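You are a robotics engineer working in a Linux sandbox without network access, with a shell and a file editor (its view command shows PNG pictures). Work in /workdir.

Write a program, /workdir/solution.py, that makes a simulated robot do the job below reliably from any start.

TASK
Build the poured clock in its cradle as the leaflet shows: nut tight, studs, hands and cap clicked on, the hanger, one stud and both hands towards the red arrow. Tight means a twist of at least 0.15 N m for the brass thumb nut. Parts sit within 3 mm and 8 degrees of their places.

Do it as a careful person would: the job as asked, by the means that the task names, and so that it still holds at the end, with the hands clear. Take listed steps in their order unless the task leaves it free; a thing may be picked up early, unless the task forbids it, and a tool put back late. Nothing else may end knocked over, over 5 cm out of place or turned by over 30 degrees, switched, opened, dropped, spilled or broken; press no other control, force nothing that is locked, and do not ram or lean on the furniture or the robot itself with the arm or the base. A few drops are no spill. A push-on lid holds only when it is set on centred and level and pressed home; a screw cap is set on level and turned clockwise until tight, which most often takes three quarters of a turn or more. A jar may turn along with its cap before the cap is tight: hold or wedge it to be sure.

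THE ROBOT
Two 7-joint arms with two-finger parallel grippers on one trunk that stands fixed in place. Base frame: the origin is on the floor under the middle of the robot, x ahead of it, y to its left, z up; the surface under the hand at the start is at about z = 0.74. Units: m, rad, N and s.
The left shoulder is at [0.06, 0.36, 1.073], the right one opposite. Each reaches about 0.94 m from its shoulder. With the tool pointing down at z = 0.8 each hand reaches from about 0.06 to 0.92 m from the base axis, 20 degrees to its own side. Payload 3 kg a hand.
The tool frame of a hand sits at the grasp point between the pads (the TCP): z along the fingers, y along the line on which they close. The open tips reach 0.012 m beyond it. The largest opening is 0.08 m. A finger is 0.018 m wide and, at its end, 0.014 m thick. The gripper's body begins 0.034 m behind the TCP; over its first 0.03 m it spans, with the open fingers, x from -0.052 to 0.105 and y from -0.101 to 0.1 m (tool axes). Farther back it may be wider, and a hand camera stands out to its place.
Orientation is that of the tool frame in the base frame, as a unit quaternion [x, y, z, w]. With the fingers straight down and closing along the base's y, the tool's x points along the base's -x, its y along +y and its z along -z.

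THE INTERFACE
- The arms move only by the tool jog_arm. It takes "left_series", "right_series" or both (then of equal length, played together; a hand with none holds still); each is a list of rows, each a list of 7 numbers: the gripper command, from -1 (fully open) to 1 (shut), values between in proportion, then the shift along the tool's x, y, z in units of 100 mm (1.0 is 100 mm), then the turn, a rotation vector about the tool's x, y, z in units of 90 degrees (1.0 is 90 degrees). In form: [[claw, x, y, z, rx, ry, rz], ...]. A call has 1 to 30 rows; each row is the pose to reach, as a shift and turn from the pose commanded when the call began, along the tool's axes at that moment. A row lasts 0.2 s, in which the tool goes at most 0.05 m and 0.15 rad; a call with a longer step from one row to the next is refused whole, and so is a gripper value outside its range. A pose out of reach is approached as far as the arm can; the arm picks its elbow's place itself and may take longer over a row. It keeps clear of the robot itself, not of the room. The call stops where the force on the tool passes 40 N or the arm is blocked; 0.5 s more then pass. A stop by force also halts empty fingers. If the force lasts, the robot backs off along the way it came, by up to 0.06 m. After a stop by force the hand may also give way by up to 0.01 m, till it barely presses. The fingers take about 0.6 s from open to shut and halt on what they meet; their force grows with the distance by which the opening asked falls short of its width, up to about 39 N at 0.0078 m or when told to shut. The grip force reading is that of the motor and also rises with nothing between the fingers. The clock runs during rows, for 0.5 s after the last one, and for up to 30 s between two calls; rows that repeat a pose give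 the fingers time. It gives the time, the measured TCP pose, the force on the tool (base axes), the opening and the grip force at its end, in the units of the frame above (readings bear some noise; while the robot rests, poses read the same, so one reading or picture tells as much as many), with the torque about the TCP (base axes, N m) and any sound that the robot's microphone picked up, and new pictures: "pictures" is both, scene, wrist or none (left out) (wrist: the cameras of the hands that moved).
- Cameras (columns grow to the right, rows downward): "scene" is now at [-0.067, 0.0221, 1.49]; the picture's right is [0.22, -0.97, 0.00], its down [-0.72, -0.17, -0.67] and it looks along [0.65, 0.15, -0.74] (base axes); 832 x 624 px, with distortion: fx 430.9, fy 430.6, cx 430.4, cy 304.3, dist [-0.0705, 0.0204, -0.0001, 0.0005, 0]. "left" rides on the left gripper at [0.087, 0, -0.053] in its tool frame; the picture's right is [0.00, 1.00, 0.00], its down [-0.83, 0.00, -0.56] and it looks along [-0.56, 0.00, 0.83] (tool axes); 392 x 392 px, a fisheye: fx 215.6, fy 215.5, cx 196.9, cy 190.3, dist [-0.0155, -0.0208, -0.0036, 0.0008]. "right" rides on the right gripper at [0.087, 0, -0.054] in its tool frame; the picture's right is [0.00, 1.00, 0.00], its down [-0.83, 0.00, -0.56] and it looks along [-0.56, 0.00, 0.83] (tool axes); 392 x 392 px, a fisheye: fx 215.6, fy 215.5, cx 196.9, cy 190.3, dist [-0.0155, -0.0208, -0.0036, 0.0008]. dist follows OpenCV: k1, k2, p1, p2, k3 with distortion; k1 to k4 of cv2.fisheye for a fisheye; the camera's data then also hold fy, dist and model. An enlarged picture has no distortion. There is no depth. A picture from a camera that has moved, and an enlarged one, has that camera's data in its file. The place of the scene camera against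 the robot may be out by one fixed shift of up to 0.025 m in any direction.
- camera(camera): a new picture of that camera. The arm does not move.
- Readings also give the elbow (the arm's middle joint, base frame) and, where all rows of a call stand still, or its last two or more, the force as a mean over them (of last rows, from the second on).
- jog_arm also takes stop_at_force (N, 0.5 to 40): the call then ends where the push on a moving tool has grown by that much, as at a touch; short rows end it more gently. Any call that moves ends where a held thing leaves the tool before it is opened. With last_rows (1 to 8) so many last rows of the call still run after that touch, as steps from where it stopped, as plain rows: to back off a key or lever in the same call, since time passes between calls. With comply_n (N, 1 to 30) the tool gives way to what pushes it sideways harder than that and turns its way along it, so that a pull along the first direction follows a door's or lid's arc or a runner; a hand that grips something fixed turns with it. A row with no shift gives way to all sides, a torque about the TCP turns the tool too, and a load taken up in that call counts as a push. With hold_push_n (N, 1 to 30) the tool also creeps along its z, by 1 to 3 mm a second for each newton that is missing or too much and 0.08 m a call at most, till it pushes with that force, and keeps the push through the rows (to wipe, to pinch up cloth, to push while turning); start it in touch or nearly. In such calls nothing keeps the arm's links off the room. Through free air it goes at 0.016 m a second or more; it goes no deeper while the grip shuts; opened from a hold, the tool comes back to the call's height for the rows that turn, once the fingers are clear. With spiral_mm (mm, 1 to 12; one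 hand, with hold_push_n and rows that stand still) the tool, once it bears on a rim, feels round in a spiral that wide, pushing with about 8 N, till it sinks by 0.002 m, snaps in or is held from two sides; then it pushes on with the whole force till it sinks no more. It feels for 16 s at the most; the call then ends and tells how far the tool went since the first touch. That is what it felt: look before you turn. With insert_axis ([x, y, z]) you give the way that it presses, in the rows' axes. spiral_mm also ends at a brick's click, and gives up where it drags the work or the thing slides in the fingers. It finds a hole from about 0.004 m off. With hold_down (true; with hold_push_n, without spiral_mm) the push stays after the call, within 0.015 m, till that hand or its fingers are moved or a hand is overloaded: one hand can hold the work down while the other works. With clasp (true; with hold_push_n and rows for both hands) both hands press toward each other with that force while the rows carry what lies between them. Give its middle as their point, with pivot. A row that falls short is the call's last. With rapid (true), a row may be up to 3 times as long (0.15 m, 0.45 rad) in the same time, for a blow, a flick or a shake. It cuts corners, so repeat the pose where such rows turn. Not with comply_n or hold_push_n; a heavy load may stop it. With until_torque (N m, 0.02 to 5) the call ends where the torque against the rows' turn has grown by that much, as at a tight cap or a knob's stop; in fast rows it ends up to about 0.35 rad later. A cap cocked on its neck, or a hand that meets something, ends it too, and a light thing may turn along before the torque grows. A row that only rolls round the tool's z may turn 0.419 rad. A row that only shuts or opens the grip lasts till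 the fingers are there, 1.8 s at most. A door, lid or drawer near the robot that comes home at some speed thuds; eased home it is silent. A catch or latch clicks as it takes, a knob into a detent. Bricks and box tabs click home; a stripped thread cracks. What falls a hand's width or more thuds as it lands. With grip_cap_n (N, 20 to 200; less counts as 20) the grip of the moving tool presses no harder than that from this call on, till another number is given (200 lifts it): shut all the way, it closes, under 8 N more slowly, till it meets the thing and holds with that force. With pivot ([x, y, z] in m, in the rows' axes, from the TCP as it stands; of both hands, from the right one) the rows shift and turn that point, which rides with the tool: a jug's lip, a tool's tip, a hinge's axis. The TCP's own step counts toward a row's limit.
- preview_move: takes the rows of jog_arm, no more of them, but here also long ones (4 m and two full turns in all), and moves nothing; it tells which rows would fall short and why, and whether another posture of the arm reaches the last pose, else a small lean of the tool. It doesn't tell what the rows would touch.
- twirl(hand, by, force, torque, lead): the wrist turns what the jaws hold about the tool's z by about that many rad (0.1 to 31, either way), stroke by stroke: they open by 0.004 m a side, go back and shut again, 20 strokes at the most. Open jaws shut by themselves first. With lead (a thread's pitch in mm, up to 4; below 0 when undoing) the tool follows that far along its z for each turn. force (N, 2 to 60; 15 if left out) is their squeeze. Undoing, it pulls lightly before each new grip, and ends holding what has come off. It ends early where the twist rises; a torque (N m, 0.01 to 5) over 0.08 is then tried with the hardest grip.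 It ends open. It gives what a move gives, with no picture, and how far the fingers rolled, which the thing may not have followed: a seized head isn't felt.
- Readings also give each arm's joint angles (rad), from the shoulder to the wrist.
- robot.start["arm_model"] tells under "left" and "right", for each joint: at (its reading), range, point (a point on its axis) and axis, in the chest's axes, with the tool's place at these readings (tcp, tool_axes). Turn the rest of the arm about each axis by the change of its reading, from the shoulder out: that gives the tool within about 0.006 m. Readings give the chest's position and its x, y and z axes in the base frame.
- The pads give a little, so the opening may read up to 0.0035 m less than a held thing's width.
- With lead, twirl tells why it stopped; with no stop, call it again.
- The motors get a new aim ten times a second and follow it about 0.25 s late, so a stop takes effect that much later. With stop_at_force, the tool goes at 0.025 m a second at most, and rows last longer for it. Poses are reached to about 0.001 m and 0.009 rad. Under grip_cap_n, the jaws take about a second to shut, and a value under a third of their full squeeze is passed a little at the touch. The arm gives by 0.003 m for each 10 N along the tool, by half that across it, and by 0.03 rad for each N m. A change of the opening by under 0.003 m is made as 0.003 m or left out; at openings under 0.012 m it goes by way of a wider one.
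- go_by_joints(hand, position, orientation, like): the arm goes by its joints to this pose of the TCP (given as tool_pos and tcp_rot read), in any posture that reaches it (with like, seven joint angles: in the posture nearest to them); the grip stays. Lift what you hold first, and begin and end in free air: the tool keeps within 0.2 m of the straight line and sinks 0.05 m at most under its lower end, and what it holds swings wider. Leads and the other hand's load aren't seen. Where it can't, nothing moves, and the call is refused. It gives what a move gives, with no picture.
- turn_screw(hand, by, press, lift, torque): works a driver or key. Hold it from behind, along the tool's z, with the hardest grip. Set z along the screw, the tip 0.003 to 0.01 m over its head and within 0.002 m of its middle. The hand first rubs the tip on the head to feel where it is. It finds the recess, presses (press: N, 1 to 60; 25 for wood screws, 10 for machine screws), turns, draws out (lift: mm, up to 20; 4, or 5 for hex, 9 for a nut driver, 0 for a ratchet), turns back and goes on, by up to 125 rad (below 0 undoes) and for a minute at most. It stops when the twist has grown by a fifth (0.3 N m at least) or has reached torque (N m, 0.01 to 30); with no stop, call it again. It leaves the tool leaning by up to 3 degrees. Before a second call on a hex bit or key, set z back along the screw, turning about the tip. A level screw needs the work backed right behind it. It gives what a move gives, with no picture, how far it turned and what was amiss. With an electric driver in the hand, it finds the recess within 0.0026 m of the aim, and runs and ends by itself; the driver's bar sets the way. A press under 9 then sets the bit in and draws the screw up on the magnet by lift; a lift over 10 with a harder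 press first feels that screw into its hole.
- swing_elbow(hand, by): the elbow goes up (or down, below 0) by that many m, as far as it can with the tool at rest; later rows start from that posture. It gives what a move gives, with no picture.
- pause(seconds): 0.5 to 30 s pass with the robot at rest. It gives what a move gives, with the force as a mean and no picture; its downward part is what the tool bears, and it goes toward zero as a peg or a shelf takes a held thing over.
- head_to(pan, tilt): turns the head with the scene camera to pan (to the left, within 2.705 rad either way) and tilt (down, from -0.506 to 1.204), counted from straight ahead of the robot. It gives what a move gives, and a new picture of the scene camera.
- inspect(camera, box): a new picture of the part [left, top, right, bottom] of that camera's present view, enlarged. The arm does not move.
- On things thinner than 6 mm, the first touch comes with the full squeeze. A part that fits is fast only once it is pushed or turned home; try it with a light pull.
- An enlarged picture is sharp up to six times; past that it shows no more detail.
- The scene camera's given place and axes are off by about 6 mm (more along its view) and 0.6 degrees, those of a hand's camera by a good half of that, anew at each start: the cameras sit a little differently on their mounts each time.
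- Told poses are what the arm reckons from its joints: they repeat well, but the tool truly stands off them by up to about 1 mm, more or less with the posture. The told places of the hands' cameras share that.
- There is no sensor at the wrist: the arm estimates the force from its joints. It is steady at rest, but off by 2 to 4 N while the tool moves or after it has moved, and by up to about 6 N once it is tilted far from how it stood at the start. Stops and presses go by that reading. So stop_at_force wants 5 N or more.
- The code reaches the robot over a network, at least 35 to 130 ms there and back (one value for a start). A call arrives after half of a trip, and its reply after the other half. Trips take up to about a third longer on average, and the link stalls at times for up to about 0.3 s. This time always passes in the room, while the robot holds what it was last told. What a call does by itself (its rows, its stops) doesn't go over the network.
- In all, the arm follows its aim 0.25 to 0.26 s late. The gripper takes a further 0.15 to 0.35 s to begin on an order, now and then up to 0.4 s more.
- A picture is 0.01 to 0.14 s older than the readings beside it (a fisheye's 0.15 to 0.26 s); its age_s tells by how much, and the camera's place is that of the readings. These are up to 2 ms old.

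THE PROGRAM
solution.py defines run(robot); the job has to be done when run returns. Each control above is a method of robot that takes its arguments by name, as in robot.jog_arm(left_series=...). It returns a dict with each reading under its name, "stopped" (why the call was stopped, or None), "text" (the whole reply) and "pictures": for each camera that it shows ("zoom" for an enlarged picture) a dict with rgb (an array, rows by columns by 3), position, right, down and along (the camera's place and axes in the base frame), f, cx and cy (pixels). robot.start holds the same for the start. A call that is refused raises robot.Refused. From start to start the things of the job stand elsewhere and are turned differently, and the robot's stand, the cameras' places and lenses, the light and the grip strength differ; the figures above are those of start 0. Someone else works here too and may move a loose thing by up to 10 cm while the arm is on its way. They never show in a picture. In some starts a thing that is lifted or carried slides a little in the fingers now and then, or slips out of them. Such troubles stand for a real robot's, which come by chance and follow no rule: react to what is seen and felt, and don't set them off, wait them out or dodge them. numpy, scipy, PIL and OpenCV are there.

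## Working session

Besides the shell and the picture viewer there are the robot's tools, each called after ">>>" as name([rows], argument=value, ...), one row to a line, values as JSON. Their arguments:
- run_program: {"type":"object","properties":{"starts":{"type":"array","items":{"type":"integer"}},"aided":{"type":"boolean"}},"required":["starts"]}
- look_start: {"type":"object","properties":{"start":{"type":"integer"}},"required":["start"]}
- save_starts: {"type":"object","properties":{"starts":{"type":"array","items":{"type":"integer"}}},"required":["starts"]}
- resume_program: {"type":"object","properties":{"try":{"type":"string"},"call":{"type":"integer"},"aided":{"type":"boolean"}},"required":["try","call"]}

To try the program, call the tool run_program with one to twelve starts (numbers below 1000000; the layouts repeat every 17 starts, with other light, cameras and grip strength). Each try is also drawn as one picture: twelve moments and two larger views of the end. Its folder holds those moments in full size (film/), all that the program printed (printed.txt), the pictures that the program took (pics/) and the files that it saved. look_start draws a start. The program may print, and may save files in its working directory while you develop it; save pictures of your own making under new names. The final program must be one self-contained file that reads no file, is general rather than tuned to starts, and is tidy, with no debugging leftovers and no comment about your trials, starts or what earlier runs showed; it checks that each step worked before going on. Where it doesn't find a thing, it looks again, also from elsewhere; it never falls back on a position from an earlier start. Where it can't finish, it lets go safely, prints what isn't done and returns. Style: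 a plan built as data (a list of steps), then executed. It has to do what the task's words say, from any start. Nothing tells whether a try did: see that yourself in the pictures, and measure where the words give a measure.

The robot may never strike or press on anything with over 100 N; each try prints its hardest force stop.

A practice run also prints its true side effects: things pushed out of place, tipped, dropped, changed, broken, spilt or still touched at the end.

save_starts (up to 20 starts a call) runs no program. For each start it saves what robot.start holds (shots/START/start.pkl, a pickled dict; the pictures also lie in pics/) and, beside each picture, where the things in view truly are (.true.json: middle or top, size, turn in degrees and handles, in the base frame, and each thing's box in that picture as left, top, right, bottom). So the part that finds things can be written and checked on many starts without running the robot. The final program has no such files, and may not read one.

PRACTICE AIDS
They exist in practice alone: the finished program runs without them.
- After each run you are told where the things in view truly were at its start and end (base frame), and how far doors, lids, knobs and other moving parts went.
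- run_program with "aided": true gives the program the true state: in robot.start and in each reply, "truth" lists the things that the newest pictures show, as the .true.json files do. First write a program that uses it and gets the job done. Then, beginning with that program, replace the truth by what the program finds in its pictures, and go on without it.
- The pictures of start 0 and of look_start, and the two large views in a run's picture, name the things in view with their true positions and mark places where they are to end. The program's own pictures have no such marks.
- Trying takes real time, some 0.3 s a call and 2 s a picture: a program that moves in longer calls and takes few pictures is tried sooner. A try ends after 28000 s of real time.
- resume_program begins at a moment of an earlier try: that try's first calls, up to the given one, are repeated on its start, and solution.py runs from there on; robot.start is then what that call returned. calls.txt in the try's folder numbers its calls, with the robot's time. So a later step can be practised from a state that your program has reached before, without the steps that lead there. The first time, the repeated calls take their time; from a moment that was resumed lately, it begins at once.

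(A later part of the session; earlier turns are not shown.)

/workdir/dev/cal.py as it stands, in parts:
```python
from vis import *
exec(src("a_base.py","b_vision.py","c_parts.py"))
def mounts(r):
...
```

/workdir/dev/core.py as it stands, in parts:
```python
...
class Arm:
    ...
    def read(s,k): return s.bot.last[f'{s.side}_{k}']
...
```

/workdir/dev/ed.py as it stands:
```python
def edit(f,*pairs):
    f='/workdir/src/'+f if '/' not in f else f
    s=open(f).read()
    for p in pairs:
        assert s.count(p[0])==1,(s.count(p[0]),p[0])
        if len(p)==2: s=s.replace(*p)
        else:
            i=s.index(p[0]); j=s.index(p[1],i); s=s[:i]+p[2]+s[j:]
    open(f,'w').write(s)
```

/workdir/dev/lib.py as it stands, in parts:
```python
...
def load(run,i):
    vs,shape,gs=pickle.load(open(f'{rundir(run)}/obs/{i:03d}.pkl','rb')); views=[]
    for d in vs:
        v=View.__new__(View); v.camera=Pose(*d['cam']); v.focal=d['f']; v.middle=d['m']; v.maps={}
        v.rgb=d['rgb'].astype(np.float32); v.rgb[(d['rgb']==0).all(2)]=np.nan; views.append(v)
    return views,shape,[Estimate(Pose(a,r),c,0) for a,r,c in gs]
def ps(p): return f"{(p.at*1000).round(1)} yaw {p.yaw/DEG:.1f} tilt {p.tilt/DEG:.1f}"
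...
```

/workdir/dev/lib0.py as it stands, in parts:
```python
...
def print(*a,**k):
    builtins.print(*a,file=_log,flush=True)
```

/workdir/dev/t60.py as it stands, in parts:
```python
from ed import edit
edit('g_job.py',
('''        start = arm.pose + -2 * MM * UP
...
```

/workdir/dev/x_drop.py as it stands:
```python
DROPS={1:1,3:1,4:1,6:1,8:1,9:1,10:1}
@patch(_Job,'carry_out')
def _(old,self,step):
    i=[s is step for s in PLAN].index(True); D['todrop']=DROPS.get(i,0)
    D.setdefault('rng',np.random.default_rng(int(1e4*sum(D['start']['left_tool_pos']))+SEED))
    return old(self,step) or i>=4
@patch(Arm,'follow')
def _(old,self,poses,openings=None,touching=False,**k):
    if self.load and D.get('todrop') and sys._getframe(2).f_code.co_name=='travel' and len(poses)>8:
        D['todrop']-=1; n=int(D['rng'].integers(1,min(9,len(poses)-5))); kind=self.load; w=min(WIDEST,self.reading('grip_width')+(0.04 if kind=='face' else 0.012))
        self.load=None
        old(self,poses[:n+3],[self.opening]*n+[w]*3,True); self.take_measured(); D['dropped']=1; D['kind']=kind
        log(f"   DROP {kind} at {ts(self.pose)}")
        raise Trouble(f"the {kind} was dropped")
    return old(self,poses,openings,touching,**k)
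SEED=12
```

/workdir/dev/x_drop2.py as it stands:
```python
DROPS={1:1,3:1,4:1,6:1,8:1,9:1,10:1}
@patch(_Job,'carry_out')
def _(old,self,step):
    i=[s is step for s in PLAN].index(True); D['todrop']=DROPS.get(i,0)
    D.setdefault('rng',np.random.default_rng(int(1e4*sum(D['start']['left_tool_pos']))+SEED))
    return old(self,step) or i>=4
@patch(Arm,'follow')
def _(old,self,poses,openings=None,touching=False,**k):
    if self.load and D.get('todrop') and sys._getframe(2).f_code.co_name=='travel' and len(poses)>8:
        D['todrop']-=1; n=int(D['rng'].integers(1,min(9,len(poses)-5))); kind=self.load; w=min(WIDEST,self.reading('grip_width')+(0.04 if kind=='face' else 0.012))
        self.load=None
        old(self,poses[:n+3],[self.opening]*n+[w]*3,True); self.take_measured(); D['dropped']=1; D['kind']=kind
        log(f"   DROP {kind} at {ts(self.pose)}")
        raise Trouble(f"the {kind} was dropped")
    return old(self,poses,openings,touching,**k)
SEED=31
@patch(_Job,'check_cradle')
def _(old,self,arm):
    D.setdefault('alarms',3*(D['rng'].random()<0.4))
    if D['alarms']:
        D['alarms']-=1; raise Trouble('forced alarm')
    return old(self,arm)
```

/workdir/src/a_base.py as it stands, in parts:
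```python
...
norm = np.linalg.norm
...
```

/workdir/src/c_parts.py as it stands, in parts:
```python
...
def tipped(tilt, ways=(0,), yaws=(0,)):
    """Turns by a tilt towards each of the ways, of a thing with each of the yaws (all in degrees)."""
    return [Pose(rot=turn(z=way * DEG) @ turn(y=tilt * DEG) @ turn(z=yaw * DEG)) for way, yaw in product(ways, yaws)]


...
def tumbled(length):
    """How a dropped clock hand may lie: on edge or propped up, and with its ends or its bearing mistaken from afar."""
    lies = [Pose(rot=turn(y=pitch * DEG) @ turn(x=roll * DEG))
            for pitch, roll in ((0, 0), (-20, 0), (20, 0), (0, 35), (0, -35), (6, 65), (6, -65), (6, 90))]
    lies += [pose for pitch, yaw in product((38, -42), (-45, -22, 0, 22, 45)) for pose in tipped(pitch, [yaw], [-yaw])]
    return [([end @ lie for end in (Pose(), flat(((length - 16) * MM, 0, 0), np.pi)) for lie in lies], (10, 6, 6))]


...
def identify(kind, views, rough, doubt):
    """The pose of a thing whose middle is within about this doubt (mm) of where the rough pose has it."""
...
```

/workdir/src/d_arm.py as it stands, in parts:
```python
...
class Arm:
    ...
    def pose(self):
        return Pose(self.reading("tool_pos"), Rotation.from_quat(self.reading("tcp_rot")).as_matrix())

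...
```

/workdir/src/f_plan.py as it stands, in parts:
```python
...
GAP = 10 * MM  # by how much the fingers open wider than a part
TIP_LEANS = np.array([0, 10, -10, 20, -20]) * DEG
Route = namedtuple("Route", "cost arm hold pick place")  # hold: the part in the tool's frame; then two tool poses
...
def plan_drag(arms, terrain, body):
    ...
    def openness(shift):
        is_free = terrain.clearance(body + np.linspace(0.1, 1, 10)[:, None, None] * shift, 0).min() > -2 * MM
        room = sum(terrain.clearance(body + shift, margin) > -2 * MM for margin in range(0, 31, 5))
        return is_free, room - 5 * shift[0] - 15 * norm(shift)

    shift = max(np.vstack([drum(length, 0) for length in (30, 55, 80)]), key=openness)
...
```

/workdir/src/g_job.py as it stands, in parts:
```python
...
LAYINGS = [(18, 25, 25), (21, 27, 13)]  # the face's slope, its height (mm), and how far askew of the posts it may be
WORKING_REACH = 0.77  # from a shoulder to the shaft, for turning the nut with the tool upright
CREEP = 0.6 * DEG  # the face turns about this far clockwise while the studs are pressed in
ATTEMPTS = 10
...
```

```bash
cd /workdir/dev; cat > /tmp/e.py <<'EOF'
from ed import edit
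edit('c_parts.py',
('''    lies += [pose for pitch, yaw in product((38, -42), (-45, -22, 0, 22, 45)) for pose in tipped(pitch, [yaw], [-yaw])]
''','''    lies += tipped(38, range(-44, 45, 22)) + tipped(-42, range(-44, 45, 22))
'''))
EOF
PYTHONPATH=. python3 /tmp/e.py; cat > t64.py <<'EOF'
exec(open('/workdir/dev/lib.py').read())
import time
for i in (134,142,150,158,166):
    views,shape,gs=load('100_start468',i)
    t=time.time(); f=identify('yellow hand',views,gs[0].pose,7); print(i,round(f.support,2),ps(f.pose),f.pose.rot[:,0],round(time.time()-t,1))
EOF
python3 t64.py; grep -n "DROP" -B1 ../runs/100_start468/log.txt | grep -B1 yellow | cut -c1-80;  grep -n "DROP" -B1 ../runs/100_start462/log.txt | cut -c1-80
```

```text
134 0.9 [ 669.3 -113.6  746.8] yaw 73.3 tilt 51.6 [0.18 0.6  0.78] 3.1
142 0.87 [ 668.8 -111.8  746.6] yaw 72.6 tilt 50.8 [0.19 0.6  0.77] 1.8
150 0.89 [ 668.8 -112.6  746. ] yaw 73.1 tilt 51.2 [0.18 0.6  0.78] 1.7
158 0.91 [ 669.2 -113.6  747.1] yaw 73.1 tilt 51.8 [0.18 0.59 0.79] 2.6
166 0.88 [ 668.8 -112.   746.8] yaw 72.7 tilt 50.7 [0.19 0.61 0.77] 2.1
551-543 1294s travel<sight r [665.3 -91.8 836.5] hd 61 ln 0 rl -0 F[ 1. -0.  2.]
552:   DROP yellow hand at [665.3 -91.8 836.5] hd 61 ln 0 rl -0
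33-35 68s travel<sight l [541.1 164.8 840.2] hd -116 ln 3 rl 7 F[ 0.  1. -0.] w6
34:   DROP movement at [541.1 164.8 840.2] hd -116 ln 3 rl 7
```

```bash
cd /workdir; dev/mk 1 10 100_start462 1; sed -n 33,37p runs/100_start462/calls.txt
```

```text
=== step 1 at call 17 real 32s: movement into the nest, hanger to the arrow
33 64.7 s jog_arm
34 66.1 s jog_arm
35 68.3 s jog_arm
36 70.1 s jog_arm
37 71.4 s jog_arm
```

>>> resume_program(try="100_start462", call=35)

```text
start 462: the program ran to its end; ended at 226 s after 66 calls; force stops 0; side effects: none; picture: runs/101_start462/film.png
truly, at the start (base frame, m): clock cradle middle [0.678, 0.0, 0.763], turned -90.0 degrees; black clock movement middle [0.503, 0.188, 0.769], turned 115.0 degrees; poured clock face middle [0.728, 0.3, 0.782], turned -90.0 degrees; brass thumb nut middle [0.567, -0.256, 0.753], turned 158.0 degrees; brass hour stud middle [0.761, -0.281, 0.756], turned -11.0 degrees; brass hour stud middle [0.815, -0.264, 0.756], turned -17.0 degrees; brass hour stud middle [0.695, -0.299, 0.756], turned 93.0 degrees; brass hour stud middle [0.683, -0.198, 0.756], turned -173.0 degrees; short yellow hand middle [0.633, -0.233, 0.759], turned -98.0 degrees; long white hand middle [0.634, -0.294, 0.759], turned -98.0 degrees; red centre cap middle [0.735, -0.32, 0.753], turned -162.0 degrees; clock hand board middle [0.662, -0.303, 0.749], turned -98.0 degrees; clock face board middle [0.678, 0.3, 0.759], turned -90.0 degrees
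truly, at the end (base frame, m): clock cradle middle [0.678, 0.0, 0.763], turned -90.0 degrees; black clock movement middle [0.672, 0.0, 0.794], turned -90.0 degrees; poured clock face middle [0.728, 0.3, 0.782], turned -90.0 degrees; brass thumb nut middle [0.567, -0.256, 0.753], turned 158.0 degrees; brass hour stud middle [0.761, -0.281, 0.756], turned -11.0 degrees; brass hour stud middle [0.815, -0.264, 0.756], turned -17.0 degrees; brass hour stud middle [0.695, -0.299, 0.756], turned 93.0 degrees; brass hour stud middle [0.683, -0.198, 0.756], turned -173.0 degrees; short yellow hand middle [0.633, -0.233, 0.759], turned -98.0 degrees; long white hand middle [0.634, -0.294, 0.759], turned -98.0 degrees; red centre cap middle [0.735, -0.32, 0.753], turned -162.0 degrees
The clock is built.
```

```bash
cd /workdir; W=140 dev/lg 101_start462 1 1 | grep -v "survey\|s0\.[12]" | head -70; dev/mk 8 10 100_start468 8
```

```text
=== step 1 at call 17 real 42s: movement into the nest, hanger to the arrow
 obs0 fitted<identify s0.32 [586.7 127.2 747,] y47.3 t12.1 d[-19.2 -8,7,]
 obs2 fitted<identify s0.82 [581.8 133.3 771.7] y138.3 t130.9 d[-20.6 -1.9 30.9]
 route 0.1s none
 route 3.3s none
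 route 2.6s right cost 7.38 mid [-3.5 0,25.8] pick [598.3 118.4 787,] hd 138 ln -31 rl 1 place [455.7 21.2 775.8] hd 75 ln 65 rl 0
 obs4 spot<sight s0.58 [581.9 133.3 772.2] y-132.0 t130.8 d[0.1 0,0.5]
 obs5 spot<sight s0.60 [582.3 133.6 771.6] y-132.0 t130.9 d[0.4 0.3 0.6]
37 126s lower<close_on r [598.7 118.9 794.7] hd 138 ln -31 rl 0 F[1,1,0] w66.1 
38 128s lower<close_on r [598.9 118.7 786.7] hd 138 ln -31 rl 0 F[0,2,0] w66.1 
 obs6 see_load<put_down s0.85 [-11,0.1 24.3] y89.6 t80.7 d[0.1 0.1 0.3]
43 138s lower<put_down r [456,21.6 783.8] hd 75 ln 64 rl 0 F[-2,-3,1] w55.3 
44 140s lower<put_down r [456.1 21,776.7] hd 75 ln 64 rl 0 F[-2,-2,3] w55.3 
 obs7 fitted<identify s0.89 [448.5 -5.8 740.3] y74.4 t0.2 d[-6.2 1.2 0.3]
 route 1.4s right cost 1.18 mid [0,0,8.2] pick [448.6 -5.8 756.3] hd 164 ln 0 rl 0 place [661.7 0.3 786.7] hd 0 ln 0 rl 0
 obs9 spot<sight s0.87 [448.5 -5.9 740.7] y164.4 t0.4 d[0,0.1 0.4]
 obs10 spot<sight s0.84 [448.7 -5.6 740.6] y164.4 t0.2 d[0.2 0.3 0.1]
63 179s lower<close_on r [448.1 -5.6 764.4] hd 164 ln 0 rl 0 F[0,0,0] w66.1 
64 181s lower<close_on r [448.6 -5.1 756.6] hd 165 ln 0 rl 0 F[0,0,0] w66.1 
 obs11 see_load<spot s0.87 [0.2 0,16.4] y-180.0 t179.9 d[0,0,0.3]
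 obs12 spot<sight s0.92 [662.7 0.7 770.3] y0.4 t0.0 d[1,1.1 0.2]
 obs13 see_load<spot s0.82 [0.3 0.1 16.9] y180.0 t179.8 d[0,0.1 0.5]
 obs14 spot<sight s0.88 [662.7 0.9 770.3] y0.3 t0.0 d[0,0.2 0,]
71 194s insert<seat_part r [663.3 0.6 798.1] hd 0 ln 0 rl 0 F[0,0,-1] w55.1 
72 196s lower<insert r [663.2 0.9 786.6] hd 0 ln 0 rl 0 F[-1,1,1] w55.1 
 obs15 fitted<identify s0.72 [663,0.9 771.1] y90.1 t0.5 d[0.3 0,0.5]
 obs17 fitted<identify s0.73 [663,0.9 771.1] y-89.7 t0.6 d[3.8 0,0.3]
>>> The clock is built.
=== end at call 83 real 178s
=== step 8 at call 523 real 1176s: yellow hand clicked on, to the arrow
```

>>> resume_program(try="100_start468", call=543)

```text
start 468: the program ran to its end; ended at 1415 s after 65 calls; force stops 1, the hardest at 44 N; side effects: none; picture: runs/102_start468/film.png
truly, at the start (base frame, m): clock cradle middle [0.697, -0.055, 0.763], turned 77.0 degrees; black clock movement middle [0.531, 0.182, 0.773], turned 7.0 degrees; poured clock face middle [0.728, 0.261, 0.782], turned -89.0 degrees; brass thumb nut middle [0.527, -0.252, 0.753], turned -3.0 degrees; brass hour stud middle [0.692, -0.357, 0.756], turned -123.0 degrees; brass hour stud middle [0.738, -0.37, 0.756], turned 172.0 degrees; brass hour stud middle [0.683, -0.323, 0.756], turned 32.0 degrees; short yellow hand middle [0.627, -0.297, 0.759], turned -93.0 degrees; long white hand middle [0.633, -0.357, 0.759], turned -93.0 degrees; red centre cap middle [0.745, -0.337, 0.753], turned -70.0 degrees; clock face board middle [0.678, 0.261, 0.759], turned -89.0 degrees; clock hand board middle [0.661, -0.364, 0.749], turned -93.0 degrees
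truly, at the end (base frame, m): clock cradle middle [0.652, 0.006, 0.763], turned 77.0 degrees; black clock movement middle [0.658, 0.005, 0.794], turned 77.0 degrees; poured clock face middle [0.667, 0.003, 0.789], turned -103.0 degrees; brass thumb nut middle [0.667, 0.003, 0.796], turned 29.0 degrees; brass hour stud middle [0.683, 0.072, 0.794], turned -91.0 degrees; brass hour stud middle [0.65, -0.066, 0.794], turned -158.0 degrees; brass hour stud middle [0.598, 0.019, 0.794], turned -85.0 degrees; brass hour stud middle [0.736, -0.014, 0.794], turned 78.0 degrees; short yellow hand middle [0.649, 0.006, 0.805], turned 78.0 degrees; long white hand middle [0.633, -0.361, 0.759], turned -93.0 degrees; red centre cap middle [0.744, -0.341, 0.753], turned -70.0 degrees; clock hand board middle [0.661, -0.37, 0.749], turned -93.0 degrees
The clock is built.
```

```bash
cd /workdir; dev/mk 7 10 100_start467 7
```

```text
=== step 7 at call 630 real 1487s: fourth stud clicked in
```

>>> resume_program(try="100_start467", call=630)

```text
start 467: the program ran to its end; ended at 2264 s after 204 calls; force stops 1, the hardest at 40 N; side effects: none; picture: runs/103_start467/film.png
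truly, at the start (base frame, m): clock cradle middle [0.756, 0.108, 0.763], turned -14.0 degrees; black clock movement middle [0.503, 0.332, 0.768], turned 131.0 degrees; poured clock face middle [0.745, 0.414, 0.782], turned -96.0 degrees; brass thumb nut middle [0.592, -0.137, 0.753], turned -121.0 degrees; brass hour stud middle [0.701, -0.089, 0.756], turned -61.0 degrees; brass hour stud middle [0.863, -0.103, 0.756], turned -124.0 degrees; brass hour stud middle [0.781, -0.284, 0.756], turned 47.0 degrees; short yellow hand middle [0.681, -0.125, 0.759], turned -89.0 degrees; long white hand middle [0.691, -0.184, 0.759], turned -89.0 degrees; red centre cap middle [0.751, -0.149, 0.753], turned 152.0 degrees; clock face board middle [0.695, 0.419, 0.759], turned -96.0 degrees; clock hand board middle [0.72, -0.189, 0.749], turned -89.0 degrees
truly, at the end (base frame, m): clock cradle middle [0.756, 0.108, 0.763], turned -14.0 degrees; black clock movement middle [0.754, 0.102, 0.794], turned -15.0 degrees; poured clock face middle [0.752, 0.094, 0.789], turned -106.0 degrees; brass thumb nut middle [0.752, 0.093, 0.796], turned -115.0 degrees; brass hour stud middle [0.82, 0.074, 0.794], turned -59.0 degrees; brass hour stud middle [0.854, -0.047, 0.746], turned -138.0 degrees; brass hour stud middle [0.771, 0.162, 0.794], turned 127.0 degrees; brass hour stud middle [0.733, 0.025, 0.794], turned -170.0 degrees; short yellow hand middle [0.681, -0.125, 0.759], turned -89.0 degrees; long white hand middle [0.691, -0.184, 0.759], turned -89.0 degrees; red centre cap middle [0.751, -0.149, 0.753], turned 152.0 degrees
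fourth stud clicked in: the right arm fell short
fourth stud clicked in: there is no room for the fingers
fourth stud clicked in: there is no room for the fingers
fourth stud clicked in: the right arm fell short
fourth stud clicked in: the right arm fell short
fourth stud clicked in: there is no room for the fingers
fourth stud clicked in: there is no room for the fingers
fourth stud clicked in: there is no room for the fingers
fourth stud clicked in: there is no room for the fingers
fourth stud clicked in: there is no room for the fingers
Not done: fourth stud clicked in; yellow hand clicked on, to the arrow; white hand clicked on, to the arrow; cap clicked on
```

```bash
cd /workdir; W=160 dev/lg 103_start467 7 7 | grep -v "route" | head -36; grep -B2 "fell short" runs/103_start467/log.txt | cut -c1-200 | head -12; W=160 dev/lg 102_start468 8 8 | grep -v "route\|survey" | grep -i -B2 -A1 "passed" | head
```

```text
=== step 7 at call 630 real 1176s: fourth stud clicked in
 survey cra:[734 99] fac:[759 95] nut:[752 95],[772 165] stu:[726 25],[813 75],[822 -66] yel:[659 -124] whi:[665 -185] cap:[750 -148]
 obs0 fitted<identify s0.71 [830.7 -69.5 745,] y-63.4 t90.0 d[8.6 -3.6 0.4]
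 obs2 fitted<identify s0.60 [831.2 -69.4 744.6] y-38.6 t102.1 d[10.7 -3.5 -1.1]
 obs4 spot<sight s0.86 [830.1 -69.4 745.2] y-39.2 t90.3 d[0.6 0.2 0.2]
 obs5 spot<sight s0.84 [830.1 -69.5 745,] y-37.7 t90.4 d[0,0.1 0.2]
648 1634s lower<close_on r [817.8 -69.8 775.2] hd 150 ln 15 rl 0 F[-1,-1,-1] w0.0 
649 1636s lower<close_on r [818.2 -69.8 767.4] hd 150 ln 15 rl 0 F[0,-3,-2] w0.0 
651 1639s lower<drag r [818.1 -69.2 764.1] hd 150 ln 15 rl 0 F[1,-3,-1] w0.0 TOUCH
652 1640s drag<shift_clear r [818.2 -69.2 764.1] hd 150 ln 15 rl 0 F[1,-4,1] w0.0 
653 1644s drag<shift_clear r [828.7 -52.5 763.4] hd 150 ln 15 rl 0 F[-2,-2,2] w0.0 
 !! right hand out of reach, approached as far as the arm can: row 16 (row 16: the arm is stretched; short by 0.004 m and 0.0 rad)
654 1645s drag<shift_clear r [828.4 -50.8 763.2] hd 150 ln 15 rl 0 F[0,-2,-1] w0.0 
 !! right hand out of reach, approached as far as the arm can: row 3 (row 3: the arm is stretched; short by 0.004 m and 0.0 rad)
 survey cra:[755 92] fac:[758 94] nut:[752 94] stu:[765 164],[726 25],[812 74],[828 -62] yel:[659 -125] whi:[665 -185] cap:[750 -148]
 obs6 fitted<identify s0.79 [836.6 -64.9 745.1] y-52.9 t90.1 d[8.6 -2.9 0.3]
 obs8 spot<sight s0.85 [836.1 -64.9 746,] y-45.8 t90.3 d[0.5 0,0.9]
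 obs9 spot<sight s0.88 [836.5 -64.6 746.3] y-43.4 t90.4 d[0.4 0.3 0.3]
673 1711s lower<close_on r [837.4 -61.7 777.5] hd -180 ln 15 rl 0 F[1,-1,-2] w0.0 
674 1713s lower<close_on r [837,-62.4 768.4] hd -180 ln 15 rl 0 F[2,0,-1] w0.0 
676 1716s lower<drag r [837.9 -62.1 766.1] hd -180 ln 15 rl 0 F[0,-1,-1] w0.0 TOUCH
677 1717s drag<shift_clear r [838.3 -62,766.1] hd -180 ln 15 rl 0 F[-2,-2,7] w0.0 
678 1720s drag<shift_clear r [845.5 -53.8 766.3] hd -180 ln 15 rl 0 F[2,-2,1] w0.0 
 !! right hand out of reach, approached as far as the arm can: row 10 (row 10: the arm is stretched; short by 0.004 m and 0.0 rad)
 survey cra:[754 92] fac:[758 94] nut:[752 94] stu:[765 163],[812 75],[726 25],[832 -56] yel:[660 -125] whi:[664 -185] cap:[749 -147]
 obs10 fitted<identify s0.80 [840.7 -59.5 745.4] y-35.3 t90.0 d[8.7 -3.6 0,]
 obs12 spot<sight s0.86 [840.8 -59.4 745.6] y-40.9 t90.4 d[0.1 0.1 0.2]
 obs13 spot<sight s0.86 [840.6 -59.7 745.9] y-36.2 t90.5 d[0.2 0.3 0.2]
697 1786s lower<close_on r [833.2 -62.3 776.7] hd 180 ln 15 rl 0 F[0,-2,0] w0.0 
698 1788s lower<close_on r [833.3 -62,768.3] hd 180 ln 15 rl 0 F[-1,-1,-1] w0.0 
700 1791s lower<drag r [833.9 -61.7 764.7] hd 180 ln 15 rl 0 F[-1,-2,2] w0.0 
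701 1792s drag<shift_clear r [833.9 -61.7 764.7] hd 180 ln 15 rl 0 F[0,-2,2] w0.0 
702 1796s drag<shift_clear r [843.7 -50.3 765.2] hd 180 ln 15 rl 0 F[-1,-1,1] w0.0 
 !! right hand out of reach, approached as far as the arm can: row 12 (row 12: the arm is stretched; short by 0.004 m and 0.0 rad)
>>> fourth stud clicked in: the right arm fell short
 survey cra:[754 92] fac:[758 94] nut:[752 94] stu:[765 163],[726 25],[812 75],[838 -52] yel:[659 -125] whi:[665 -185] cap:[750 -148]
   !! right hand out of reach, approached as far as the arm can: row 12 (row 12: the arm is stretched; short by 0.004 m and 0.0 rad)
703 1797s rise<drag r [843.1 -51.5 795.7] hd -180 ln 15 rl 0 F[ 0. -2. -2.] w0.0  
>>> fourth stud clicked in: the right arm fell short
--
   !! right hand out of reach, approached as far as the arm can: row 12 (row 12: the arm is stretched; short by 0.003 m and 0.0 rad)
751 1957s rise<drag r [843.4 -41.9 794.9] hd -160 ln 15 rl -0 F[ 0.  0. -3.] w0.0  
>>> fourth stud clicked in: the right arm fell short
--
   !! right hand out of reach, approached as far as the arm can: row 7 (row 7: the arm is stretched; short by 0.003 m and 0.0 rad)
774 2019s rise<drag r [843.2 -43.5 794. ] hd -160 ln 15 rl 0 F[ 1. -2. -4.] w0.0  
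>>> fourth stud clicked in: the right arm fell short
```

```bash
cd /workdir/dev; cat > /tmp/e.py <<'EOF'
from ed import edit
edit('f_plan.py',
('''        return is_free, room - 5 * shift[0] - 15 * norm(shift)
''','''        distance = min(norm((body.mean(0) + shift - arm.shoulder)[:2]) for arm in arms)
        return is_free, room - 5 * distance - 200 * max(0, distance - WORKING_REACH) - 15 * norm(shift)
'''),
('''TIP_LEANS = ''','''WORKING_REACH = 0.77  # from a shoulder, on the level, for work with the tool upright
TIP_LEANS = '''))
edit('g_job.py',('''WORKING_REACH = 0.77  # from a shoulder to the shaft, for turning the nut with the tool upright
''',''))
EOF
PYTHONPATH=. python3 /tmp/e.py; cd ..; dev/mk 7 4 100_start467 7
```

```text
=== step 7 at call 630 real 1487s: fourth stud clicked in
```

>>> resume_program(try="100_start467", call=630)

```text
start 467: the program ran to its end; ended at 2032 s after 173 calls; force stops 0; side effects: none; picture: runs/104_start467/film.png
truly, at the start (base frame, m): clock cradle middle [0.756, 0.108, 0.763], turned -14.0 degrees; black clock movement middle [0.503, 0.332, 0.768], turned 131.0 degrees; poured clock face middle [0.745, 0.414, 0.782], turned -96.0 degrees; brass thumb nut middle [0.592, -0.137, 0.753], turned -121.0 degrees; brass hour stud middle [0.701, -0.089, 0.756], turned -61.0 degrees; brass hour stud middle [0.863, -0.103, 0.756], turned -124.0 degrees; brass hour stud middle [0.781, -0.284, 0.756], turned 47.0 degrees; short yellow hand middle [0.681, -0.125, 0.759], turned -89.0 degrees; long white hand middle [0.691, -0.184, 0.759], turned -89.0 degrees; red centre cap middle [0.751, -0.149, 0.753], turned 152.0 degrees; clock face board middle [0.695, 0.419, 0.759], turned -96.0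 degrees; clock hand board middle [0.72, -0.189, 0.749], turned -89.0 degrees
truly, at the end (base frame, m): clock cradle middle [0.751, 0.11, 0.763], turned -16.0 degrees; black clock movement middle [0.749, 0.104, 0.794], turned -17.0 degrees; poured clock face middle [0.747, 0.096, 0.789], turned -108.0 degrees; brass thumb nut middle [0.747, 0.096, 0.796], turned -117.0 degrees; brass hour stud middle [0.814, 0.074, 0.794], turned -61.0 degrees; brass hour stud middle [0.679, 0.117, 0.794], turned -13.0 degrees; brass hour stud middle [0.768, 0.163, 0.794], turned 125.0 degrees; brass hour stud middle [0.725, 0.028, 0.794], turned -176.0 degrees; short yellow hand middle [0.681, -0.125, 0.759], turned -89.0 degrees; long white hand middle [0.691, -0.184, 0.759], turned -89.0 degrees; red centre cap middle [0.751, -0.149, 0.753], turned 152.0 degrees
fourth stud clicked in: the stud has moved
fourth stud clicked in: the stud has moved
The clock is built.
```

```bash
cd /workdir; W=150 dev/lg 104_start467 7 7 | grep -v "route\|spot<\|see_load" | head -40; grep -B4 -A3 "force on the tool passed" runs/102_start468/log.txt | cut -c1-160
```

```text
=== step 7 at call 630 real 0s: fourth stud clicked in
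 survey cra:[734 99] fac:[759 95] nut:[753 95],[772 165] stu:[813 75],[726 25],[822 -66] yel:[659 -125] whi:[665 -185] cap:[750 -148]
 obs0 fitted<identify s0.71 [830.8 -69.8 745.2] y-104.0 t90.0 d[8.7 -3.8 0.2]
 obs2 fitted<identify s0.59 [827.6 -70,748.7] y-94.7 t139.2 d[7.2 -4.1 3,]
648 1633s lower<close_on r [830.2 -65.7 776.4] hd -160 ln 15 rl 0 F[-1,-1,-2] w0.0 
649 1635s lower<close_on r [829.9 -66.1 767.6] hd -160 ln 15 rl 0 F[-1,-1,-2] w0.0 
651 1638s lower<drag r [830.8 -65.5 766.2] hd -160 ln 15 rl 0 F[-1,-2,-2] w0.0 TOUCH
652 1639s drag<shift_clear r [830.9 -65.6 766.1] hd -160 ln 15 rl 0 F[0,-2,0] w0.0 
653 1646s drag<shift_clear r [788.5 -61,765.6] hd -161 ln 15 rl -1 F[6,-2,0] w0.0 
654 1651s drag<shift_clear r [751.3 -54.2 764.8] hd -160 ln 15 rl 0 F[3,-1,-1] w0.0 
 survey cra:[749 95] fac:[755 96] nut:[748 96] stu:[763 164],[807 73],[719 28],[799 -68] yel:[659 -125] whi:[665 -185] cap:[750 -148]
 obs6 fitted<identify s0.89 [801.3 -69.6 746.7] y68.8 t90.0 d[2.2 -1.7 1.3]
673 1708s lower<close_on r [804.1 -67.8 760.5] hd 90 ln -10 rl 0 F[2,-1,-2] w23.8 
674 1710s lower<close_on r [805,-67.5 753.1] hd 90 ln -10 rl 0 F[1,-2,0] w23.8 
678 1724s lower<set_aside r [458.9 1.5 758.8] hd 45 ln -10 rl 0 F[1,-1,-1] w14.5 
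679 1726s lower<set_aside r [458.8 1.5 753.3] hd 45 ln -10 rl 0 F[1,-2,1] w14.5 
 survey cra:[730 102] fac:[755 97] nut:[748 96] stu:[763 164],[808 74],[720 29],[456 0] yel:[660 -125] whi:[666 -185] cap:[751 -148]
 obs10 fitted<identify s0.88 [455.4 1.7 745.7] y-24.5 t89.7 d[-1,1.7 0.3]
 dazzled
 dazzled
 dazzled
>>> fourth stud clicked in: the stud has moved
 survey cra:[730 102] fac:[755 97] nut:[748 96] stu:[763 164],[807 74],[719 29],[456 1] yel:[660 -125] whi:[665 -185] cap:[750 -148]
 obs16 fitted<identify s0.84 [455.6 2.2 747.1] y-1.4 t90.0 d[0.9 1.1 1.7]
 dazzled
 dazzled
 dazzled
 dazzled
>>> fourth stud clicked in: the stud has moved
 survey cra:[730 102] fac:[755 97] nut:[748 96] stu:[763 164],[807 74],[719 29],[457 0] yel:[660 -124] whi:[665 -184] cap:[751 -147]
 obs22 fitted<identify s0.87 [455.8 2,745.9] y175.6 t90.1 d[-1.7 1.9 0.5]
744 1905s lower<close_on r [458.6 0.7 760,] hd 10 ln 0 rl 0 F[0,-2,-2] w23.3 
745 1907s lower<close_on r [458,1.1 752,] hd 10 ln 0 rl 0 F[0,-2,-2] w23.3 
749 1913s lower<set_aside r [458.7 0.4 802.3] hd 39 ln 0 rl 0 F[2,-1,-2] w13.2 
750 1920s lower<set_aside r [458.8 0.8 758.2] hd 40 ln 0 rl 0 F[0,-1,-2] w13.2 
751 1921s lower<set_aside r [458.4 0.6 752.1] hd 40 ln 0 rl 0 F[1,-1,-3] w13.2 
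 survey cra:[729 102] fac:[755 97] nut:[748 96] stu:[763 165],[807 74],[719 29],[456 0] yel:[660 -124] whi:[665 -185] cap:[749 -147]
 obs26 fitted<identify s0.92 [455.2 0.6 746.1] y-146.2 t90.1 d[-1.3 0.6 0.7]
773 1981s lower<close_on l [468.5 2.4 763.5] hd -164 ln -20 rl 0 F[-3,0,2] w23.0 
774 1983s lower<close_on l [468.1 2.8 754.7] hd -164 ln -20 rl 0 F[-2,1,3] w23.0 
557 1360s press<click_on r [664.6   2.  816.9] hd 152 ln 33 rl -10 F[-0. -3. 26.] w14.4  
558 1361s press<click_on r [664.8   2.1 816.6] hd 152 ln 33 rl -10 F[-1. -4. 30.] w14.4  
559 1362s press<click_on r [664.7   1.9 816.7] hd 152 ln 33 rl -10 F[-0. -3. 34.] w14.4  
560 1363s press<click_on r [664.8   1.9 816.6] hd 152 ln 33 rl -10 F[-1. -2. 36.] w14.4  
561 1364s press<click_on r [665.    2.  817.7] hd 152 ln 33 rl -10 F[-1. -2.  6.] w14.4 stopped in row 2 (right hand): the force on the tool passed  
562 1365s press<click_on r [665.    2.  817.7] hd 152 ln 33 rl -10 F[ 1. -1.  7.] w14.4  
563 1368s let_go<click_on r [664.9   1.9 818.6] hd 152 ln 33 rl -10 F[ 2. -1.  0.] w24.3  
564 1369s rise<let_go r [663.1  -2.8 846.5] hd 152 ln 33 rl -10 F[-0.  1. -1.] w24.3  
```

```bash
cd /workdir; sed 's/^SEED=12/SEED=47/; s/return old(self,step) or i>=4/return old(self,step) or 4<=i<8/' dev/x_drop.py > dev/x_drop2.py; cp -r src dev/backup/src_105; EXTRA=dev/x_drop2.py SAVE=1 dev/mk 99; tail -2 solution.py
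```

```text
    return old(self,poses,openings,touching,**k)
SEED=47
```

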